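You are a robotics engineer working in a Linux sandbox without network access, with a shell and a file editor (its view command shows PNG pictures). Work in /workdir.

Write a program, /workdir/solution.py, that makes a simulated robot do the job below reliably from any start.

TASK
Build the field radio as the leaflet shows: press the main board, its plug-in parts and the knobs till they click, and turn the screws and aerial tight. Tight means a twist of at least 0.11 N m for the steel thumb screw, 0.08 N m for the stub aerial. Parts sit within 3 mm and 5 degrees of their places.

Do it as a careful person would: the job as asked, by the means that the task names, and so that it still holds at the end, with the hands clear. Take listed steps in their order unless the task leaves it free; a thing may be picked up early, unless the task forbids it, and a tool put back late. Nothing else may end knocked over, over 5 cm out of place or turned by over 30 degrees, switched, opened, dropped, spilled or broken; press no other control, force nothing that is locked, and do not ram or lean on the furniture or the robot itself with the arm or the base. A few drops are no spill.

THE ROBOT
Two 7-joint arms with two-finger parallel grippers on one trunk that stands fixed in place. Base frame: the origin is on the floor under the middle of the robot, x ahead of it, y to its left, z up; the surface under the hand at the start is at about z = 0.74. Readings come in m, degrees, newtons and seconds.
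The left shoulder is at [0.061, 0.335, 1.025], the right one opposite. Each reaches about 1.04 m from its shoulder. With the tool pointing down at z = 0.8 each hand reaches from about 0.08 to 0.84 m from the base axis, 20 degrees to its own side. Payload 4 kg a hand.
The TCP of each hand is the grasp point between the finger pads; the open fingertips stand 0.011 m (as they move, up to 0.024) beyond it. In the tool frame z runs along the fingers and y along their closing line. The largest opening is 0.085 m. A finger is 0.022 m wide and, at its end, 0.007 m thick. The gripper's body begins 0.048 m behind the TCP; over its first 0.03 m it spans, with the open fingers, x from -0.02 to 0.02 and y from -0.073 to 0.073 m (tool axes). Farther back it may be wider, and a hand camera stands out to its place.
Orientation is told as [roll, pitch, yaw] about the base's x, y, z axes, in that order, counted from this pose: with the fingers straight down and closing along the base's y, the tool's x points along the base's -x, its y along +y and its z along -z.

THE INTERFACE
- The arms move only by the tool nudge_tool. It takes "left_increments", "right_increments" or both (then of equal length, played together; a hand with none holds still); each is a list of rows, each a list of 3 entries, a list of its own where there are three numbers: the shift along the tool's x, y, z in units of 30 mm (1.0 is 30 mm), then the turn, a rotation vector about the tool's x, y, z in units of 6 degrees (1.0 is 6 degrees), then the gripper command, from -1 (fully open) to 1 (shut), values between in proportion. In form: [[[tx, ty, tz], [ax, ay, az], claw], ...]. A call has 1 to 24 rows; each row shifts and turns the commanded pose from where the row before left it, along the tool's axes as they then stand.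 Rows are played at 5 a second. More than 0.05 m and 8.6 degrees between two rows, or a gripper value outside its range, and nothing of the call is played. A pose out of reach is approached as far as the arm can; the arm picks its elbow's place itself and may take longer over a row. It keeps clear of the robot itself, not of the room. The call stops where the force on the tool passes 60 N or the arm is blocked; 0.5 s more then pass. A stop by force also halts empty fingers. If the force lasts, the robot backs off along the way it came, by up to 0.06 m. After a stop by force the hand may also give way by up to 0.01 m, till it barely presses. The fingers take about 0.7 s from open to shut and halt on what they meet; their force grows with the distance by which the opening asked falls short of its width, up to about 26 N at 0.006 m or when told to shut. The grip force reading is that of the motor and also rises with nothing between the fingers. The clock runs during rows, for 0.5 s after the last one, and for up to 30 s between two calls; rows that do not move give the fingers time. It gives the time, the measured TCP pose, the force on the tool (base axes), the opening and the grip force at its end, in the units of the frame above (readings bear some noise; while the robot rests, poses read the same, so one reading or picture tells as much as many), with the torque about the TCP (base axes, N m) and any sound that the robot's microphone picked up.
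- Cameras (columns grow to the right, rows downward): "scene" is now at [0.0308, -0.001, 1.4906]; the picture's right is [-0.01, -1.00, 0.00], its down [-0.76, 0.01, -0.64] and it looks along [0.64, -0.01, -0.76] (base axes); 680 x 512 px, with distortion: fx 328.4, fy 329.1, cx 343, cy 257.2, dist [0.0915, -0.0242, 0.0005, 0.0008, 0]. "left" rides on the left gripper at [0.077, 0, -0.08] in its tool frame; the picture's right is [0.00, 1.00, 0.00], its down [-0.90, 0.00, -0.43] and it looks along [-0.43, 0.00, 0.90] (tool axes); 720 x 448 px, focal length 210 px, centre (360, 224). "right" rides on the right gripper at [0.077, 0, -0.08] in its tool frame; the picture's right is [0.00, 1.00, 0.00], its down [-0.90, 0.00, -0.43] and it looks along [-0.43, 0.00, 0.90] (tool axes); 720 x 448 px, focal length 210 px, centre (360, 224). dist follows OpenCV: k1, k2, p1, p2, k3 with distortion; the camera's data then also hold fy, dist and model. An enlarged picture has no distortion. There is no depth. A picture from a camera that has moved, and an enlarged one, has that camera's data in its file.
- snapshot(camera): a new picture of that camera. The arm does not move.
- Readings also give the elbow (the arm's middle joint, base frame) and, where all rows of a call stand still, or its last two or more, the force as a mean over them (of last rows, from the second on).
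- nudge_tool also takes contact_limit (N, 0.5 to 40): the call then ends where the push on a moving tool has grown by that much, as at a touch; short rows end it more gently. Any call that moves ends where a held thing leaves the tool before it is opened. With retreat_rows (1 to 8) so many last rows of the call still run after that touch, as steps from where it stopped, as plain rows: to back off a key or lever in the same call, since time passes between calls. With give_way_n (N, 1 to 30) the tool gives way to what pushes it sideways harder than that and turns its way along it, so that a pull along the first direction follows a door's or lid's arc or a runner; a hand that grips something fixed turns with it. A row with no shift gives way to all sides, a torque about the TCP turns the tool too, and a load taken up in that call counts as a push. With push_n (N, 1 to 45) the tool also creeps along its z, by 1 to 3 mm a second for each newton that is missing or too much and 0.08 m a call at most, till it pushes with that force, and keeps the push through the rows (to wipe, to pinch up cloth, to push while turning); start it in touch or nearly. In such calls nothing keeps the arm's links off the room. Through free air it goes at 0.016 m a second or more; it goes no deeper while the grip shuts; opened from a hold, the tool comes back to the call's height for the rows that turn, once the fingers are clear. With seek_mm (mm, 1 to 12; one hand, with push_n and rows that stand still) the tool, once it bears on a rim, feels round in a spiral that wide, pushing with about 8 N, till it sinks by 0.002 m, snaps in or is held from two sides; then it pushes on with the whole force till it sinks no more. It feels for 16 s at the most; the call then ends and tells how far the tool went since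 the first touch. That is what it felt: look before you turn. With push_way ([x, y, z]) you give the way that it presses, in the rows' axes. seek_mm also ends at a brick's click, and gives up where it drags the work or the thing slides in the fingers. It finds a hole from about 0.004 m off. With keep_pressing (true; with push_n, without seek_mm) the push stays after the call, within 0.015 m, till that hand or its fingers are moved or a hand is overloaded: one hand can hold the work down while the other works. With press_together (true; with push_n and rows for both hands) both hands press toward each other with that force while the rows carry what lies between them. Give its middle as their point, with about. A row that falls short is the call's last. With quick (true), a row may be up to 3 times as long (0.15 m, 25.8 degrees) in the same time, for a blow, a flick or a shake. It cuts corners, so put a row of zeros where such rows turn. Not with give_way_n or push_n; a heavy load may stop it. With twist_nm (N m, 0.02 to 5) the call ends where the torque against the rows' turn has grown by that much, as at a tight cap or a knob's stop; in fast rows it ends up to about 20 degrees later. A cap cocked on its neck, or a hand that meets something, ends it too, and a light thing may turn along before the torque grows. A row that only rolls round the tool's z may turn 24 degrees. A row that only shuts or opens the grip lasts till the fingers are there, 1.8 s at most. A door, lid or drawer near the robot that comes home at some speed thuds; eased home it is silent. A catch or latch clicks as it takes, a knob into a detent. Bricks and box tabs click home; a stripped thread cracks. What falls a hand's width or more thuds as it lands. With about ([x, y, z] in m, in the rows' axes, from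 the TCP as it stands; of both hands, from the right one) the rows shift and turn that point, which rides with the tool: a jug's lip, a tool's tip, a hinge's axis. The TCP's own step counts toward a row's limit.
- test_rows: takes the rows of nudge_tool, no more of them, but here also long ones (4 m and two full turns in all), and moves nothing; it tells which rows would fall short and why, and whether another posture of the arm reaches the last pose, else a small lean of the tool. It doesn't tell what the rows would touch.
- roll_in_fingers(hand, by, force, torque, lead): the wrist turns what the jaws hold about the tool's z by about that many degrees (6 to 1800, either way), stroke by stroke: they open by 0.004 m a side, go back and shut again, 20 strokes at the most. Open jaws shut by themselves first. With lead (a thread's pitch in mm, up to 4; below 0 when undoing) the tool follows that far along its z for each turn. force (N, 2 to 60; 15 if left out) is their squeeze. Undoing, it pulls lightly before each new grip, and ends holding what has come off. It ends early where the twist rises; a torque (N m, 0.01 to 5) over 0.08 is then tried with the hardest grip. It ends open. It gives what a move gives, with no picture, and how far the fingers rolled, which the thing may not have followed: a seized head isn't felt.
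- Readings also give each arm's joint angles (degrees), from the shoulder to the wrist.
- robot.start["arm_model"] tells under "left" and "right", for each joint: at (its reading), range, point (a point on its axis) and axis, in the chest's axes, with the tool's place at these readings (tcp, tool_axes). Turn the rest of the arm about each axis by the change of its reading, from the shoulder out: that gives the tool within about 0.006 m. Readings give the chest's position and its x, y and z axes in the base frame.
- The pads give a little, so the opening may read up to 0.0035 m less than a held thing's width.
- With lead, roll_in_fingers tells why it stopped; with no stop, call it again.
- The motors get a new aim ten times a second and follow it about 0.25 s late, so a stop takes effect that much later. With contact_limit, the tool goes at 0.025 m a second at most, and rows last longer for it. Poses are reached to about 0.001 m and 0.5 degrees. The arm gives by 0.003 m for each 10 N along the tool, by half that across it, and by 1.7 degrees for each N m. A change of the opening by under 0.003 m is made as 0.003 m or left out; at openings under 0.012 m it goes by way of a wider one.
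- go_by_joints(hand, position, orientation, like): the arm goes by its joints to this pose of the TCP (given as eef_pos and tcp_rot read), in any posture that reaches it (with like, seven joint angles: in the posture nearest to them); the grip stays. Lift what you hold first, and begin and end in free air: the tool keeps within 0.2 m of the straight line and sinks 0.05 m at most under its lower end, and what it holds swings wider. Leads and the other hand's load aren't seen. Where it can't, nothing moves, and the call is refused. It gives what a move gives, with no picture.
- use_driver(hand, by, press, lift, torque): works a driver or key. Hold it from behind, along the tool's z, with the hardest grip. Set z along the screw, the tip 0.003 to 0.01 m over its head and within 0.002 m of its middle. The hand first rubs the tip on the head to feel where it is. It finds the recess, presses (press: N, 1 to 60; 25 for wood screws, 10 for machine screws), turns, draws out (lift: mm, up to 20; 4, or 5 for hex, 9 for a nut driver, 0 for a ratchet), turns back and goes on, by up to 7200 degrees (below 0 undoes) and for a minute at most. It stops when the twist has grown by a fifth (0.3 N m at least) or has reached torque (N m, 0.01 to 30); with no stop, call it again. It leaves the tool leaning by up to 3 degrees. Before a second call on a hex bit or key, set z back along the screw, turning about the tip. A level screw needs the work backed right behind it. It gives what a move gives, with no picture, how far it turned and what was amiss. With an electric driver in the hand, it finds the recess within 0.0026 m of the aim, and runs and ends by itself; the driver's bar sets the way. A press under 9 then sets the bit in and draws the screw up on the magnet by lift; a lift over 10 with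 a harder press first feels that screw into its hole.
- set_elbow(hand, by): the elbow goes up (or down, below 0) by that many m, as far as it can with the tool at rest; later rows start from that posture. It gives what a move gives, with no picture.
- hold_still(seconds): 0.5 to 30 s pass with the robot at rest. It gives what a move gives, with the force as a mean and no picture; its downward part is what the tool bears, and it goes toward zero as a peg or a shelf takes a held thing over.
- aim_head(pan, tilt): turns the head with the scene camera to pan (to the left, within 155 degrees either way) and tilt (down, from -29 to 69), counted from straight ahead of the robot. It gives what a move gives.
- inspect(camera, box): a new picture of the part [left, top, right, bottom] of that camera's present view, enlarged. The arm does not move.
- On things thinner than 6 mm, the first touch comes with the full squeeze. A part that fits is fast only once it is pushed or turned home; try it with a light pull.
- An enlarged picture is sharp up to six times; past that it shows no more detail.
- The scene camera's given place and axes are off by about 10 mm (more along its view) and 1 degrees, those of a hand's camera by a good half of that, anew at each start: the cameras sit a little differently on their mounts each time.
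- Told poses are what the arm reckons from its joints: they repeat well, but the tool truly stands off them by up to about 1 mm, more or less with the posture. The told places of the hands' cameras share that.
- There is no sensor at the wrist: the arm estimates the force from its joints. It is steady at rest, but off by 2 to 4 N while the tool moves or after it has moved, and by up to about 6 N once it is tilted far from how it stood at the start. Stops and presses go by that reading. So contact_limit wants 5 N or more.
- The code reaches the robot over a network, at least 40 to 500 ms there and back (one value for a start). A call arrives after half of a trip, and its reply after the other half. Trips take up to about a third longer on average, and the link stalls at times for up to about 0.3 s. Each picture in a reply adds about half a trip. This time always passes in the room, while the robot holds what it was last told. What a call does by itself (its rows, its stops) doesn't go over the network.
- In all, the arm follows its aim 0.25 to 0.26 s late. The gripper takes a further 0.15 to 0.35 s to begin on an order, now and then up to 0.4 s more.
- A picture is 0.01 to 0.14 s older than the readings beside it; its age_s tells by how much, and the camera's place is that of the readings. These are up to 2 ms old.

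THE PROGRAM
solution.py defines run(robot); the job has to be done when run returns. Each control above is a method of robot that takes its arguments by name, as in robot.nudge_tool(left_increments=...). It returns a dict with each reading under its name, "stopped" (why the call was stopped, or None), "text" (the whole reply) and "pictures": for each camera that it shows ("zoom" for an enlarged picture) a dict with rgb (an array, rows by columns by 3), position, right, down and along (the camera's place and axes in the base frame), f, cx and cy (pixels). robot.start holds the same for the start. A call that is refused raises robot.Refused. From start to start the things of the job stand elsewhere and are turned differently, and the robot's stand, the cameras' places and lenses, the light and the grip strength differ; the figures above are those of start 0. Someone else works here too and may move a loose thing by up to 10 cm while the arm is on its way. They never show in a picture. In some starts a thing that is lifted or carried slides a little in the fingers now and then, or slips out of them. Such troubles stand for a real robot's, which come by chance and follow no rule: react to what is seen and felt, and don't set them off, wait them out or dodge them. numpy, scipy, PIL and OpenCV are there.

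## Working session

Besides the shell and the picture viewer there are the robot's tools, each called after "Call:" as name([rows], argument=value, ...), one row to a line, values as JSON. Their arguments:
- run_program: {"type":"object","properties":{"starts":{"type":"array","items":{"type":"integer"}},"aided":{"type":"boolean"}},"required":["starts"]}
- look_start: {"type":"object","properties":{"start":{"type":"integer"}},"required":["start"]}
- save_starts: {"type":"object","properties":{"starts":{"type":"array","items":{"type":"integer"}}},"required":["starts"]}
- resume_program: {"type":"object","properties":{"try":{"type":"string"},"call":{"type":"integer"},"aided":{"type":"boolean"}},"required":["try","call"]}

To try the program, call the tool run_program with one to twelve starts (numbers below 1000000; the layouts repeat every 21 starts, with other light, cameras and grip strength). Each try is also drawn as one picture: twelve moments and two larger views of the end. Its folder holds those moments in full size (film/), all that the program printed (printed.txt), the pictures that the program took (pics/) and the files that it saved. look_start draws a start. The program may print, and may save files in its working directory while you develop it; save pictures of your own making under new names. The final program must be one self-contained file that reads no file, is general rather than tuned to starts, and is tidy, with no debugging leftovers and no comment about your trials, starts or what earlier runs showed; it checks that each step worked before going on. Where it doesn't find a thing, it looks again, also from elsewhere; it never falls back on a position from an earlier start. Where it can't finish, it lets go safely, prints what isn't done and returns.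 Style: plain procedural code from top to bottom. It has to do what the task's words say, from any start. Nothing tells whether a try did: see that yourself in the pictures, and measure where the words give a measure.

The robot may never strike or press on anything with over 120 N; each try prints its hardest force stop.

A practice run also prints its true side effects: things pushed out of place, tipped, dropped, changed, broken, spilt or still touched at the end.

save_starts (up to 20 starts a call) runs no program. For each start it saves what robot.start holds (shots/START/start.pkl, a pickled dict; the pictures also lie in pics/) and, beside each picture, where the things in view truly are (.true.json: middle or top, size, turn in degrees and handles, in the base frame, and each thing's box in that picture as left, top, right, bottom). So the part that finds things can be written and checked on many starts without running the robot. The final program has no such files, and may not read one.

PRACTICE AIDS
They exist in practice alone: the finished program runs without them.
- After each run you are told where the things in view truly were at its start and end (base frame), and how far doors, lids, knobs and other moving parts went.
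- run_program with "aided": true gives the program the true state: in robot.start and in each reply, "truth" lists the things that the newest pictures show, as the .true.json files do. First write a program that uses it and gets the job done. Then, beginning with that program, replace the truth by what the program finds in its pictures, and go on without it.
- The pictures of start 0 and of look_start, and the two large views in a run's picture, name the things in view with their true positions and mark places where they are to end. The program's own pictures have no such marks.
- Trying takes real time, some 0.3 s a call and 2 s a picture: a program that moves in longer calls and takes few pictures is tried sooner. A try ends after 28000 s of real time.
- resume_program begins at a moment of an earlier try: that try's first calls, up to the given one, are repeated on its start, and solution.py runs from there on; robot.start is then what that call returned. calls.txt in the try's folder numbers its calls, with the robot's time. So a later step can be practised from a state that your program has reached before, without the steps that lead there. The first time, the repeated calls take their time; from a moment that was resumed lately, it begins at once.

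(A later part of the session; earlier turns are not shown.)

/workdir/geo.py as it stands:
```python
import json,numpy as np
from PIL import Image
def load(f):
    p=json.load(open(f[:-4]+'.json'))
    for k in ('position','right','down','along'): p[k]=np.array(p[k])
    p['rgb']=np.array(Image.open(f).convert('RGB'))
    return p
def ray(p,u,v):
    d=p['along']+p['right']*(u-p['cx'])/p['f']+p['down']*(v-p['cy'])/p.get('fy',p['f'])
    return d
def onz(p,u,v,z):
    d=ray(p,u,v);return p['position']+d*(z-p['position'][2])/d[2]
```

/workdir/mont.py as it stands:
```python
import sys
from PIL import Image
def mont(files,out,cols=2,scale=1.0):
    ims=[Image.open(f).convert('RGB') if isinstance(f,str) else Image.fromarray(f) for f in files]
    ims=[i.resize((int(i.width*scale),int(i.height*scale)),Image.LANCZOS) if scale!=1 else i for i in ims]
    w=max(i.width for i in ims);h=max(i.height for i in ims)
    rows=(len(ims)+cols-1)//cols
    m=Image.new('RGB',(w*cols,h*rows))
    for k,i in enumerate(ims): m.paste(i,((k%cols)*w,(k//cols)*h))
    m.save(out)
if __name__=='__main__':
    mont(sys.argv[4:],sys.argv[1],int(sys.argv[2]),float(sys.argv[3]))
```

View /workdir/v/a.png

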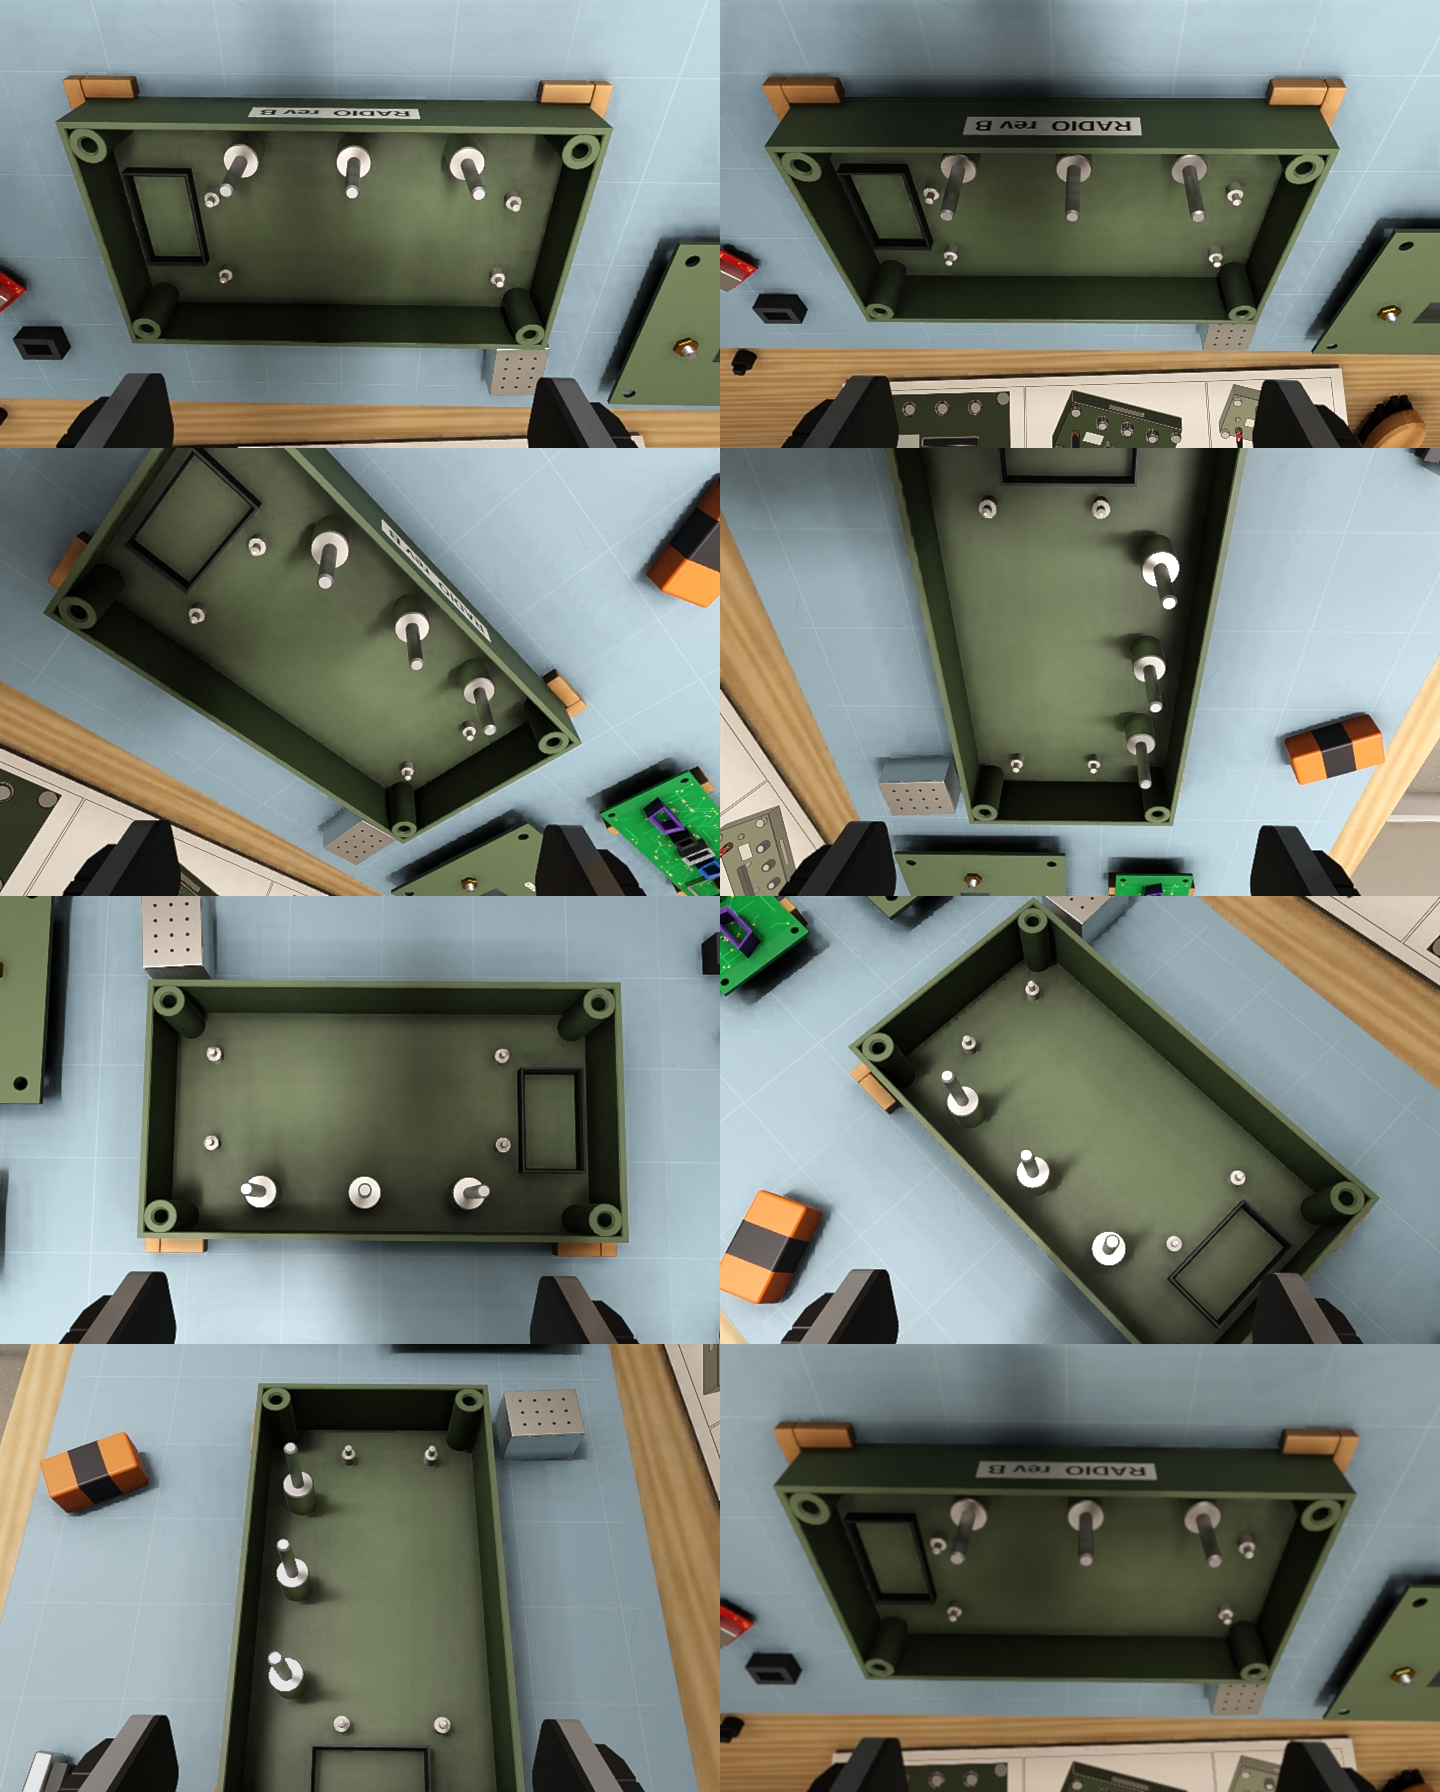

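View /workdir/v/b.png

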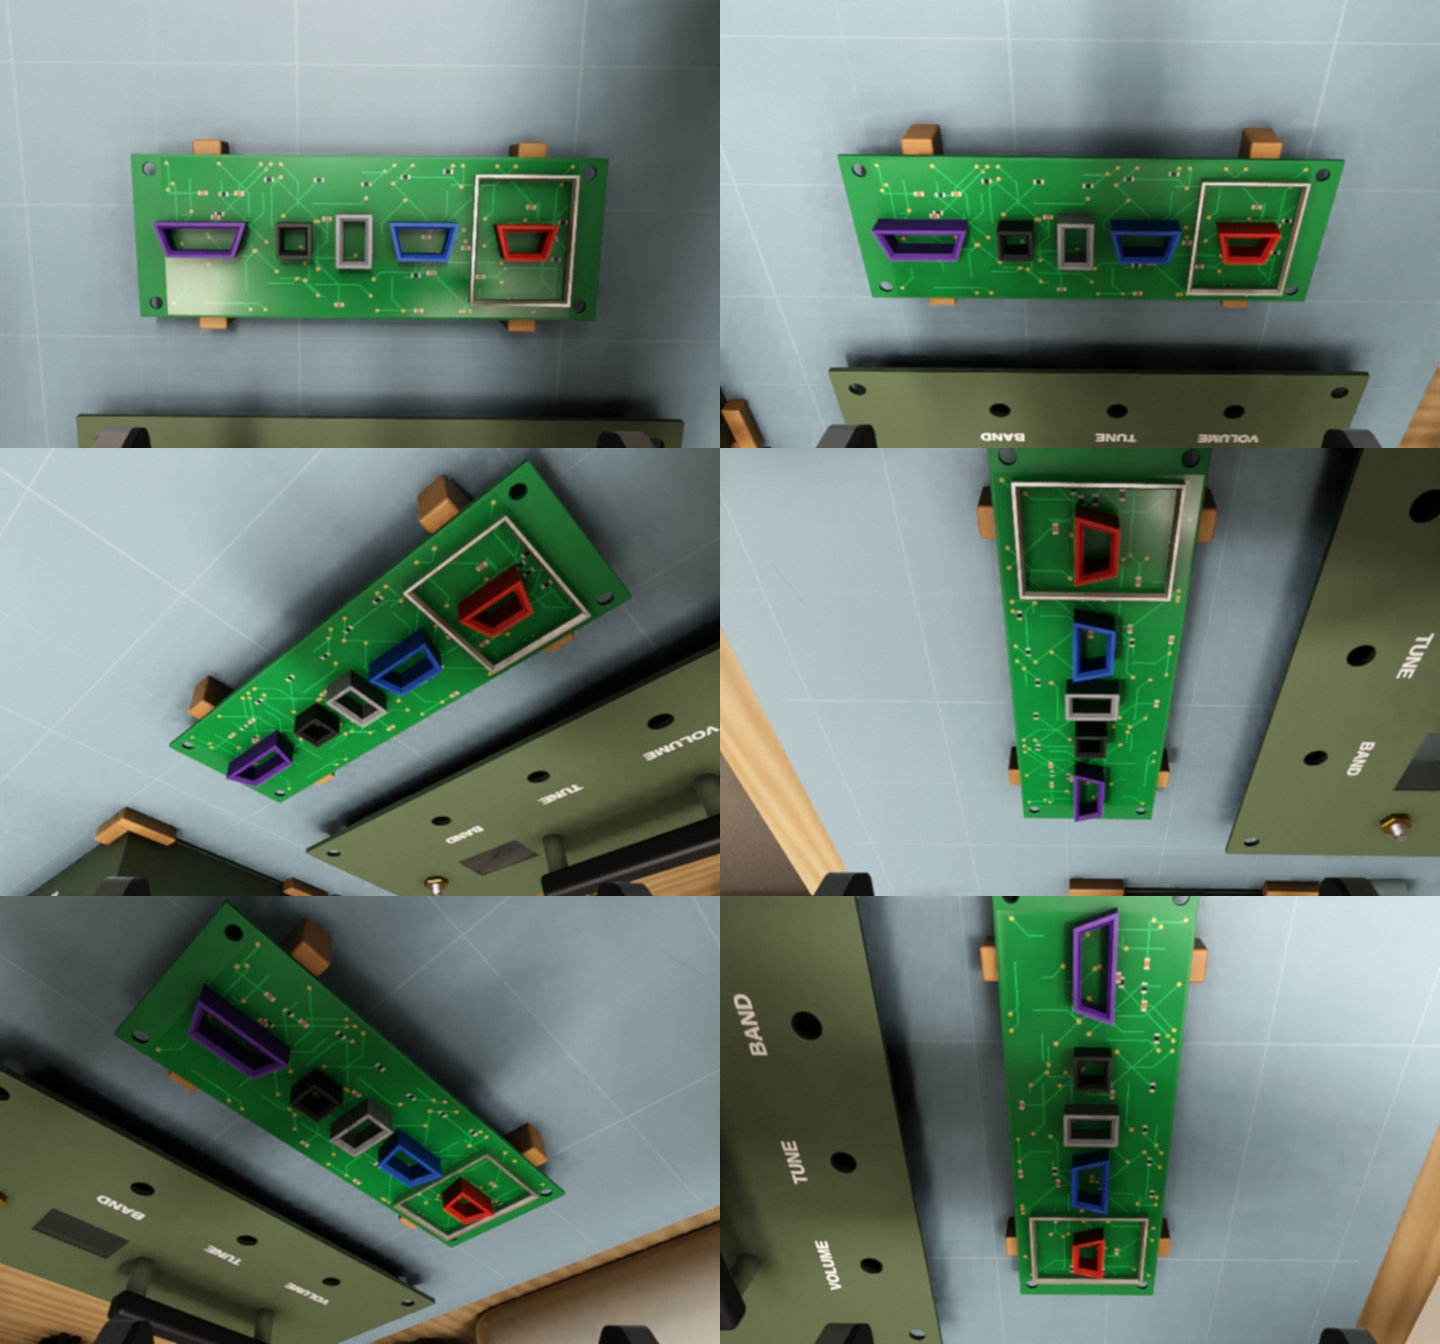

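Call:
run_program(starts=[2,18], aided=true)

```text
start 2: the program ran to its end; ended at 118 s after 99 calls; force stops 0; side effects: none; picture: runs/007_start2/film.png
truly, at the start (base frame, m): orange battery middle [0.596, 0.136, 0.761], turned -23.0 degrees; radio lid middle [0.77, 0.4, 0.78], turned -90.0 degrees; green main board middle [0.645, 0.395, 0.771], turned -90.0 degrees; red tuner module middle [0.896, -0.112, 0.748], turned 11.0 degrees; blue processor module middle [0.616, -0.291, 0.76], turned 58.0 degrees; purple display module middle [0.755, -0.195, 0.761], turned 168.0 degrees; silver crystal middle [0.724, -0.269, 0.758], turned -126.0 degrees; black buzzer middle [0.613, -0.238, 0.761], turned 87.0 degrees; tin shield middle [0.622, -0.164, 0.762], turned -163.0 degrees; steel thumb screw middle [0.57, -0.009, 0.762], turned -126.0 degrees; steel thumb screw middle [0.54, -0.149, 0.762], turned 4.0 degrees; steel thumb screw middle [0.615, 0.081, 0.762], turned -27.0 degrees; steel thumb screw middle [0.768, -0.019, 0.762], turned -105.0 degrees; black radio knob middle [0.653, -0.043, 0.761], turned 141.0 degrees; black radio knob middle [0.531, -0.069, 0.761], turned 177.0 degrees; black radio knob middle [0.488, 0.029, 0.751], turned -89.0 degrees
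truly, at the end (base frame, m): orange battery middle [0.596, 0.136, 0.761], turned -23.0 degrees; radio lid middle [0.77, 0.4, 0.78], turned -90.0 degrees; green main board middle [0.645, 0.395, 0.771], turned -90.0 degrees; red tuner module middle [0.896, -0.112, 0.748], turned 11.0 degrees; blue processor module middle [0.616, -0.291, 0.76], turned 58.0 degrees; purple display module middle [0.755, -0.195, 0.761], turned 168.0 degrees; silver crystal middle [0.724, -0.269, 0.758], turned -126.0 degrees; black buzzer middle [0.613, -0.238, 0.761], turned 87.0 degrees; tin shield middle [0.622, -0.164, 0.762], turned -163.0 degrees; steel thumb screw middle [0.57, -0.009, 0.762], turned -126.0 degrees; steel thumb screw middle [0.54, -0.149, 0.762], turned 4.0 degrees; steel thumb screw middle [0.615, 0.081, 0.762], turned -27.0 degrees; steel thumb screw middle [0.768, -0.019, 0.762], turned -105.0 degrees; black radio knob middle [0.653, -0.043, 0.761], turned 141.0 degrees; black radio knob middle [0.531, -0.069, 0.761], turned 177.0 degrees; black radio knob middle [0.488, 0.029, 0.751], turned -89.0 degrees

start 18: the program ran to its end; ended at 86 s after 78 calls; force stops 0; side effects: none; picture: runs/007_start18/film.png
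truly, at the start (base frame, m): orange battery middle [0.517, 0.437, 0.761], turned -136.0 degrees; radio lid middle [0.77, 0.5, 0.78], turned -90.0 degrees; green main board middle [0.645, 0.495, 0.771], turned -90.0 degrees; red tuner module middle [0.757, -0.205, 0.76], turned 143.0 degrees; blue processor module middle [0.824, 0.247, 0.76], turned -13.0 degrees; purple display module middle [0.841, -0.171, 0.761], turned 40.0 degrees; silver crystal middle [0.539, 0.157, 0.758], turned -49.0 degrees; black buzzer middle [0.549, 0.115, 0.761], turned -75.0 degrees; tin shield middle [0.629, -0.094, 0.762], turned 68.0 degrees; steel thumb screw middle [0.651, 0.027, 0.762], turned 127.0 degrees; steel thumb screw middle [0.581, 0.061, 0.762], turned 24.0 degrees; steel thumb screw middle [0.561, 0.212, 0.762], turned -29.0 degrees; steel thumb screw middle [0.493, -0.077, 0.752], turned -164.0 degrees; black radio knob middle [0.484, 0.039, 0.749], turned 172.0 degrees; black radio knob middle [0.604, -0.038, 0.761], turned 47.0 degrees; black radio knob middle [0.745, -0.089, 0.761], turned 117.0 degrees
truly, at the end (base frame, m): orange battery middle [0.517, 0.437, 0.761], turned -136.0 degrees; radio lid middle [0.77, 0.5, 0.78], turned -90.0 degrees; green main board middle [0.645, 0.495, 0.771], turned -90.0 degrees; red tuner module middle [0.757, -0.205, 0.76], turned 143.0 degrees; blue processor module middle [0.824, 0.247, 0.76], turned -13.0 degrees; purple display module middle [0.841, -0.171, 0.761], turned 40.0 degrees; silver crystal middle [0.539, 0.157, 0.758], turned -49.0 degrees; black buzzer middle [0.549, 0.115, 0.761], turned -75.0 degrees; tin shield middle [0.629, -0.094, 0.762], turned 68.0 degrees; steel thumb screw middle [0.651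, 0.027, 0.762], turned 127.0 degrees; steel thumb screw middle [0.581, 0.061, 0.762], turned 24.0 degrees; steel thumb screw middle [0.561, 0.212, 0.762], turned -29.0 degrees; steel thumb screw middle [0.493, -0.077, 0.752], turned -164.0 degrees; black radio knob middle [0.484, 0.039, 0.749], turned 172.0 degrees; black radio knob middle [0.604, -0.038, 0.761], turned 47.0 degrees; black radio knob middle [0.745, -0.089, 0.761], turned 117.0 degrees
```

```bash
cd /workdir; cat > sheet.py <<'E'
import pickle,cv2,numpy as np
from mont import mont
def sheet(items,out,cols=5,crop=(224,224)):
    ims=[]
    for lab,im in items:
        h,w=im.shape[:2]
        im=np.ascontiguousarray(im[max(0,h//2-crop[1]//2):h//2+crop[1]//2,max(0,w//2-crop[0]//2):w//2+crop[0]//2])
        cv2.putText(im,lab,(3,14),0,0.45,(255,255,0),1)
        ims.append(im)
    mont(ims,out,cols)
E
python3 - <<'E'
from sheet import *
for r,o in (('007_start2','a'),('007_start18','b'),('006_start11','c')):
    s=pickle.load(open(f'runs/{r}/shots.pkl','rb'))
    print(r,len(s))
    sheet([(f'{i} {x["tag"]}',x['rgb']) for i,x in enumerate(s)],f'v/{o}.png',5,(310,290))
E
```

```text
007_start2 32
007_start18 25
006_start11 17
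```

View /workdir/v/a.png

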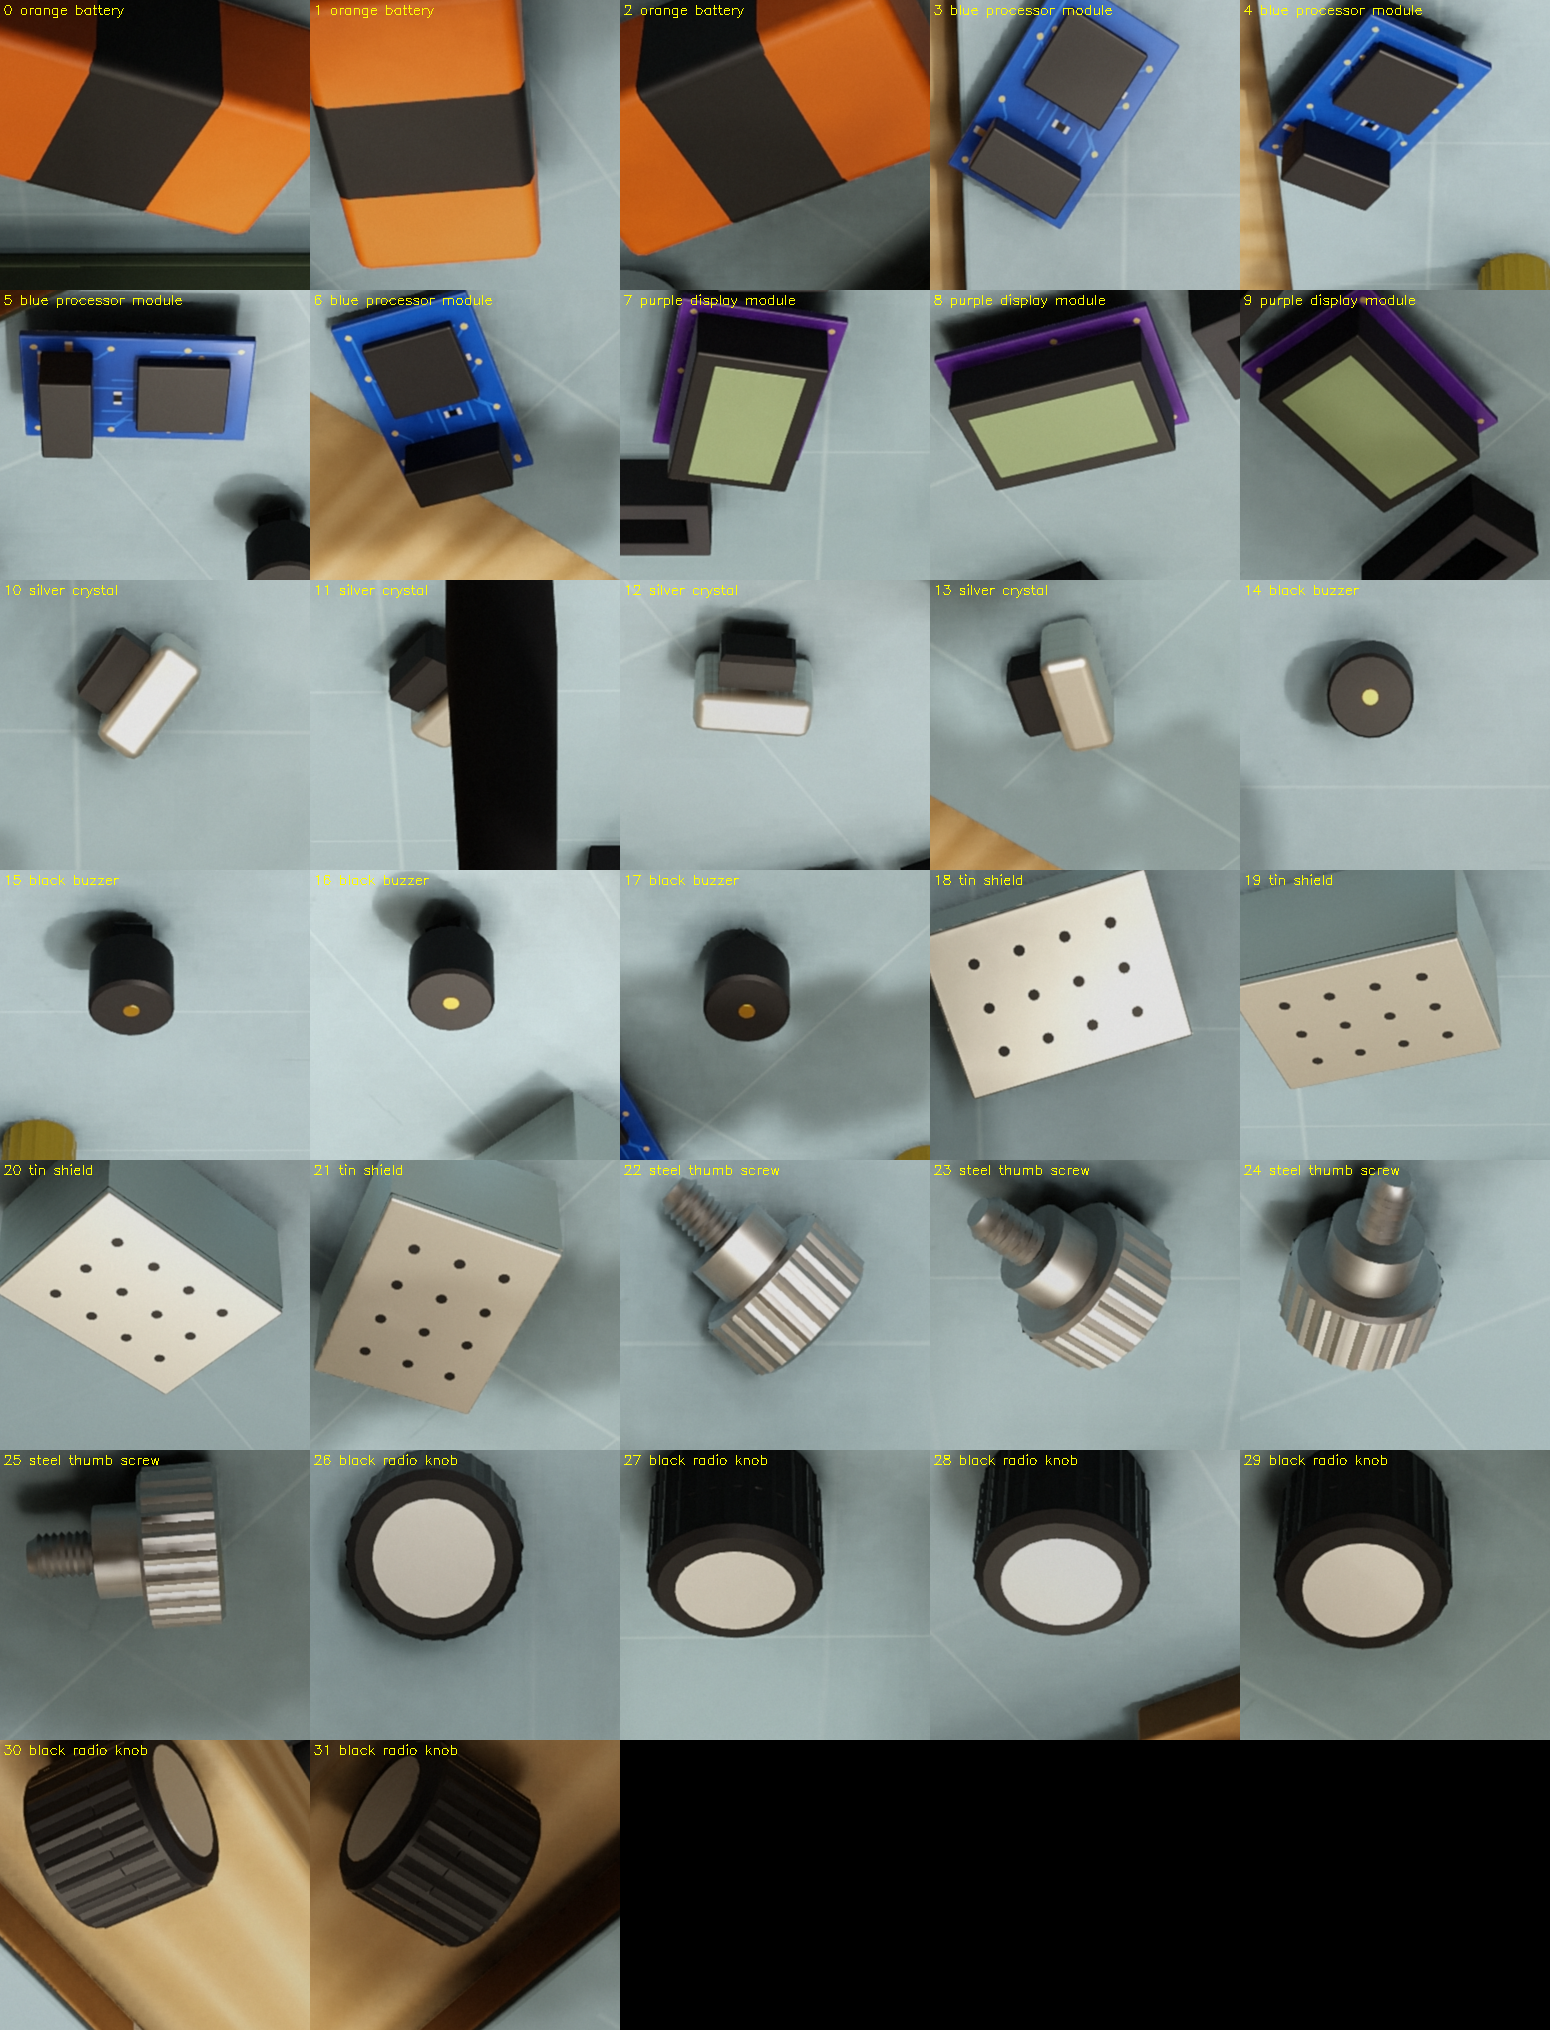

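View /workdir/v/b.png

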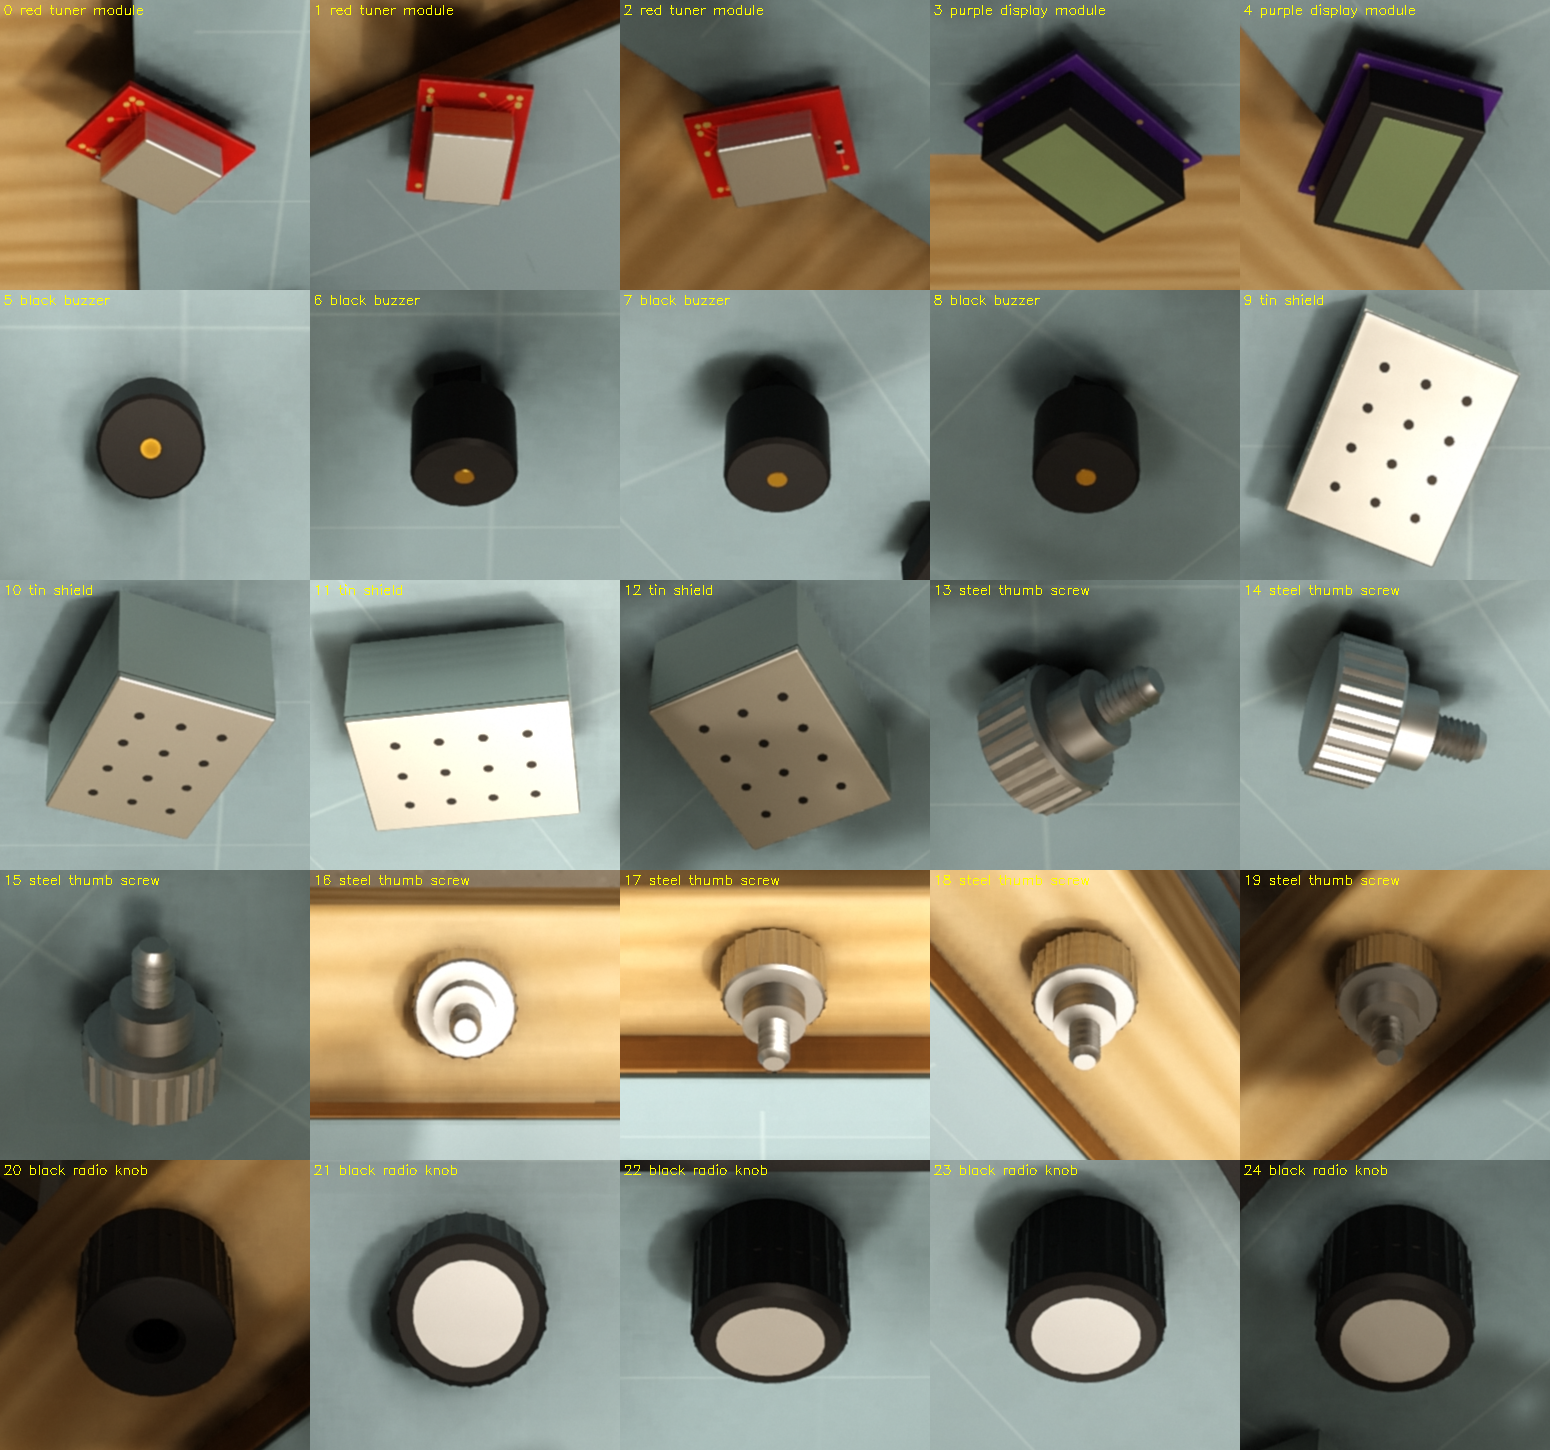

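View /workdir/v/c.png

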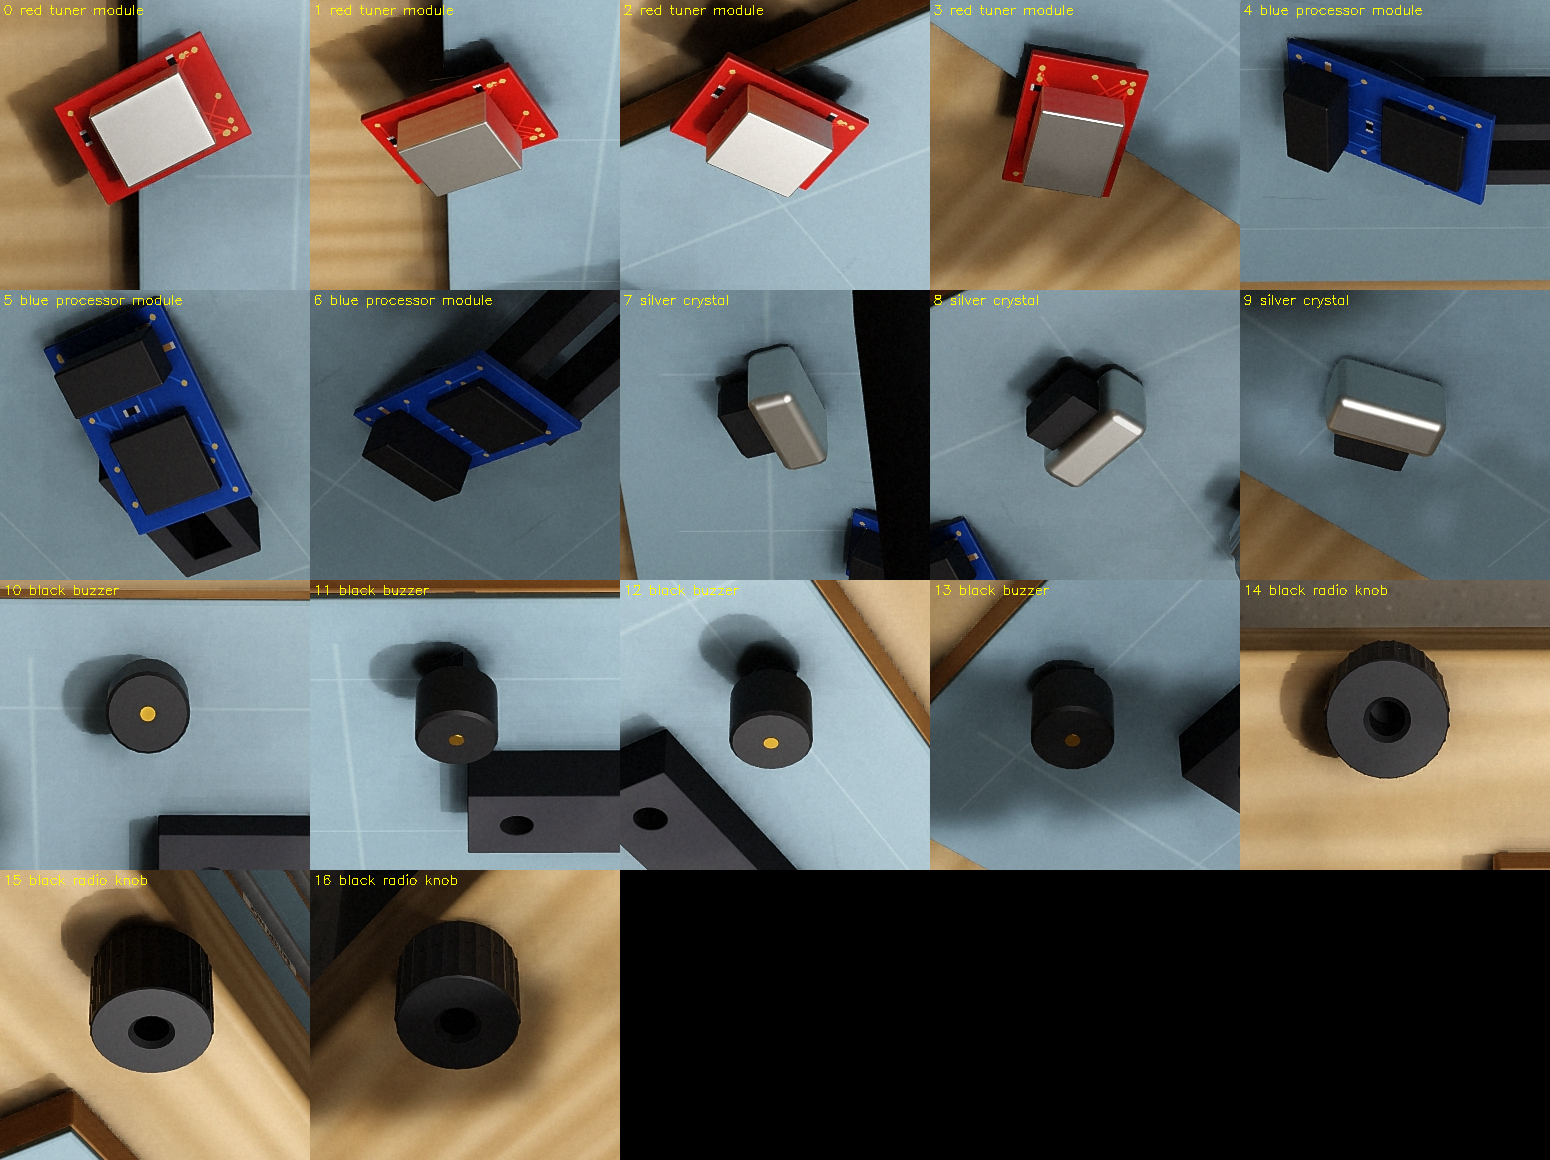

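```bash
cd /workdir; python3 - <<'E'
import pickle,numpy as np
from geo import *
np.set_printoptions(precision=1,suppress=True)
s=pickle.load(open('runs/006_start0/shots.pkl','rb'))
def tri(obs):
    A=np.zeros((3,3));b=np.zeros(3)
    for i,u,v in obs:
        d=ray(s[i],u,v);d/=np.linalg.norm(d);M=np.eye(3)-np.outer(d,d);A+=M;b+=M@s[i]['position']
    return np.linalg.solve(A,b)*1000
# views 4 and 6 share the camera side
P={'boss far left':[(4,169,1001-896),(6,468,1399-1344)],'boss near left':[(4,161,1216-896),(6,277,1399-1344)],
'corner far left':[(4,148,981-896),(6,488,1385-1344)],'corner near left':[(4,138,1237-896),(6,259,1384-1344)],
'shaft1':[(4,247,1190-896),(6,291,1447-1344)],'shaft2':[(4,365,1190-896),(6,283,1546-1344)],'shaft3':[(4,484,1192-896),(6,275,1657-1344)],
'pot1':[(4,260,1192-896),(6,297,1487-1344)],
'pin fl':[(4,213,1053-896),(6,431,1450-1344)],'pin nl':[(4,211,1142-896),(6,348,1450-1344)],'pin fr':[(4,503,1054-896),(6,443,1724-1344)],'pin nr':[(4,504,1144-896),(6,341,1724-1344)],
'bay fl':[(4,519,1068-896),(6,432,1747-1344)],'bay nl':[(4,521,1172-896),(6,312,1747-1344)]}
for k,v in P.items(): print(k,tri(v))
z=tri(P['corner far left'])[2]/1000
for uv in [(620,983-896),(629,1241-896),(600,1003-896),(604,1220-896)]: print(onz(s[4],*uv,z)*1000)
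print(onz(s[4],584,1069-896,0.762)*1000)
print('board')
for n,uv,z in [('c',(131,153),.7676),('c',(609,158),.7676),('c',(140,317),.7676),('c',(596,321),.7676),('h',(149,168),.7676),('h',(590,173),.7676),('h',(156,302),.7676),('h',(579,306),.7676),
 ('purple',(152,223),.776),('purple',(246,224),.776),('purple',(163,256),.776),('purple',(237,257),.776),('black',(276,224),.776),('black',(311,259),.776),('grey',(336,215),.776),('grey',(371,268),.776),
 ('blue',(389,226),.776),('blue',(459,227),.776),('blue',(397,260),.776),('blue',(448,260),.776),('red',(496,227),.776),('red',(560,228),.776),('red',(503,261),.776),('red',(548,262),.776),('frame',(475,176),.772),('frame',(572,306),.772)]:
    p=onz(s[12],*uv,z)*1000; print(n,np.array([295-p[1],p[0]-645]))
from mont import mont
mont([x['rgb'] for x in s if x['tag']=='lid'],'v/a.png',2)
E
```

```text
boss far left [753.3 117.6 788.3]
boss near left [655.3 118.9 786.8]
corner far left [764.6 128.9 785.6]
corner near left [645.7 128.5 787.2]
shaft1 [666.3  77.6 801.2]
shaft2 [665.6  27.9 799.5]
shaft3 [665.  -21.9 801. ]
pot1 [665.9  78.1 769.3]
pin fl [736.4 103.7 765.7]
pin nl [691.4 103.6 766. ]
pin fr [736.  -42.5 763. ]
pin nr [690.1 -42.3 761.8]
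bay fl [730.9 -52.2 757.1]
bay nl [676.7 -52.  756.7]
[762.7 -91.1 785.6]
[643.5 -90.1 785.6]
[753.1 -81.4 785.6]
[652.8 -79.3 785.6]
[728.7 -83.6 762. ]
board
c [ 76.  -24.4]
c [-84.9 -22.5]
c [76.9 32.4]
c [-84.6  34. ]
h [ 70.3 -19.4]
h [-78.9 -17.5]
h [70.9 27. ]
h [-78.2  28.5]
purple [67.5 -1.5]
purple [36.5 -1.1]
purple [64.6  9.5]
purple [39.9  9.8]
black [26.6 -1.1]
black [15.3 10.5]
grey [ 6.8 -4. ]
grey [-4.7 13.6]
blue [-10.6  -0.4]
blue [-33.7  -0.1]
blue [-13.4  10.9]
blue [-30.4  10.9]
red [-45.9  -0. ]
red [-67.    0.3]
red [-48.7  11.3]
red [-63.7  11.6]
frame [-39.2 -16.6]
frame [-74.1  27.5]
```

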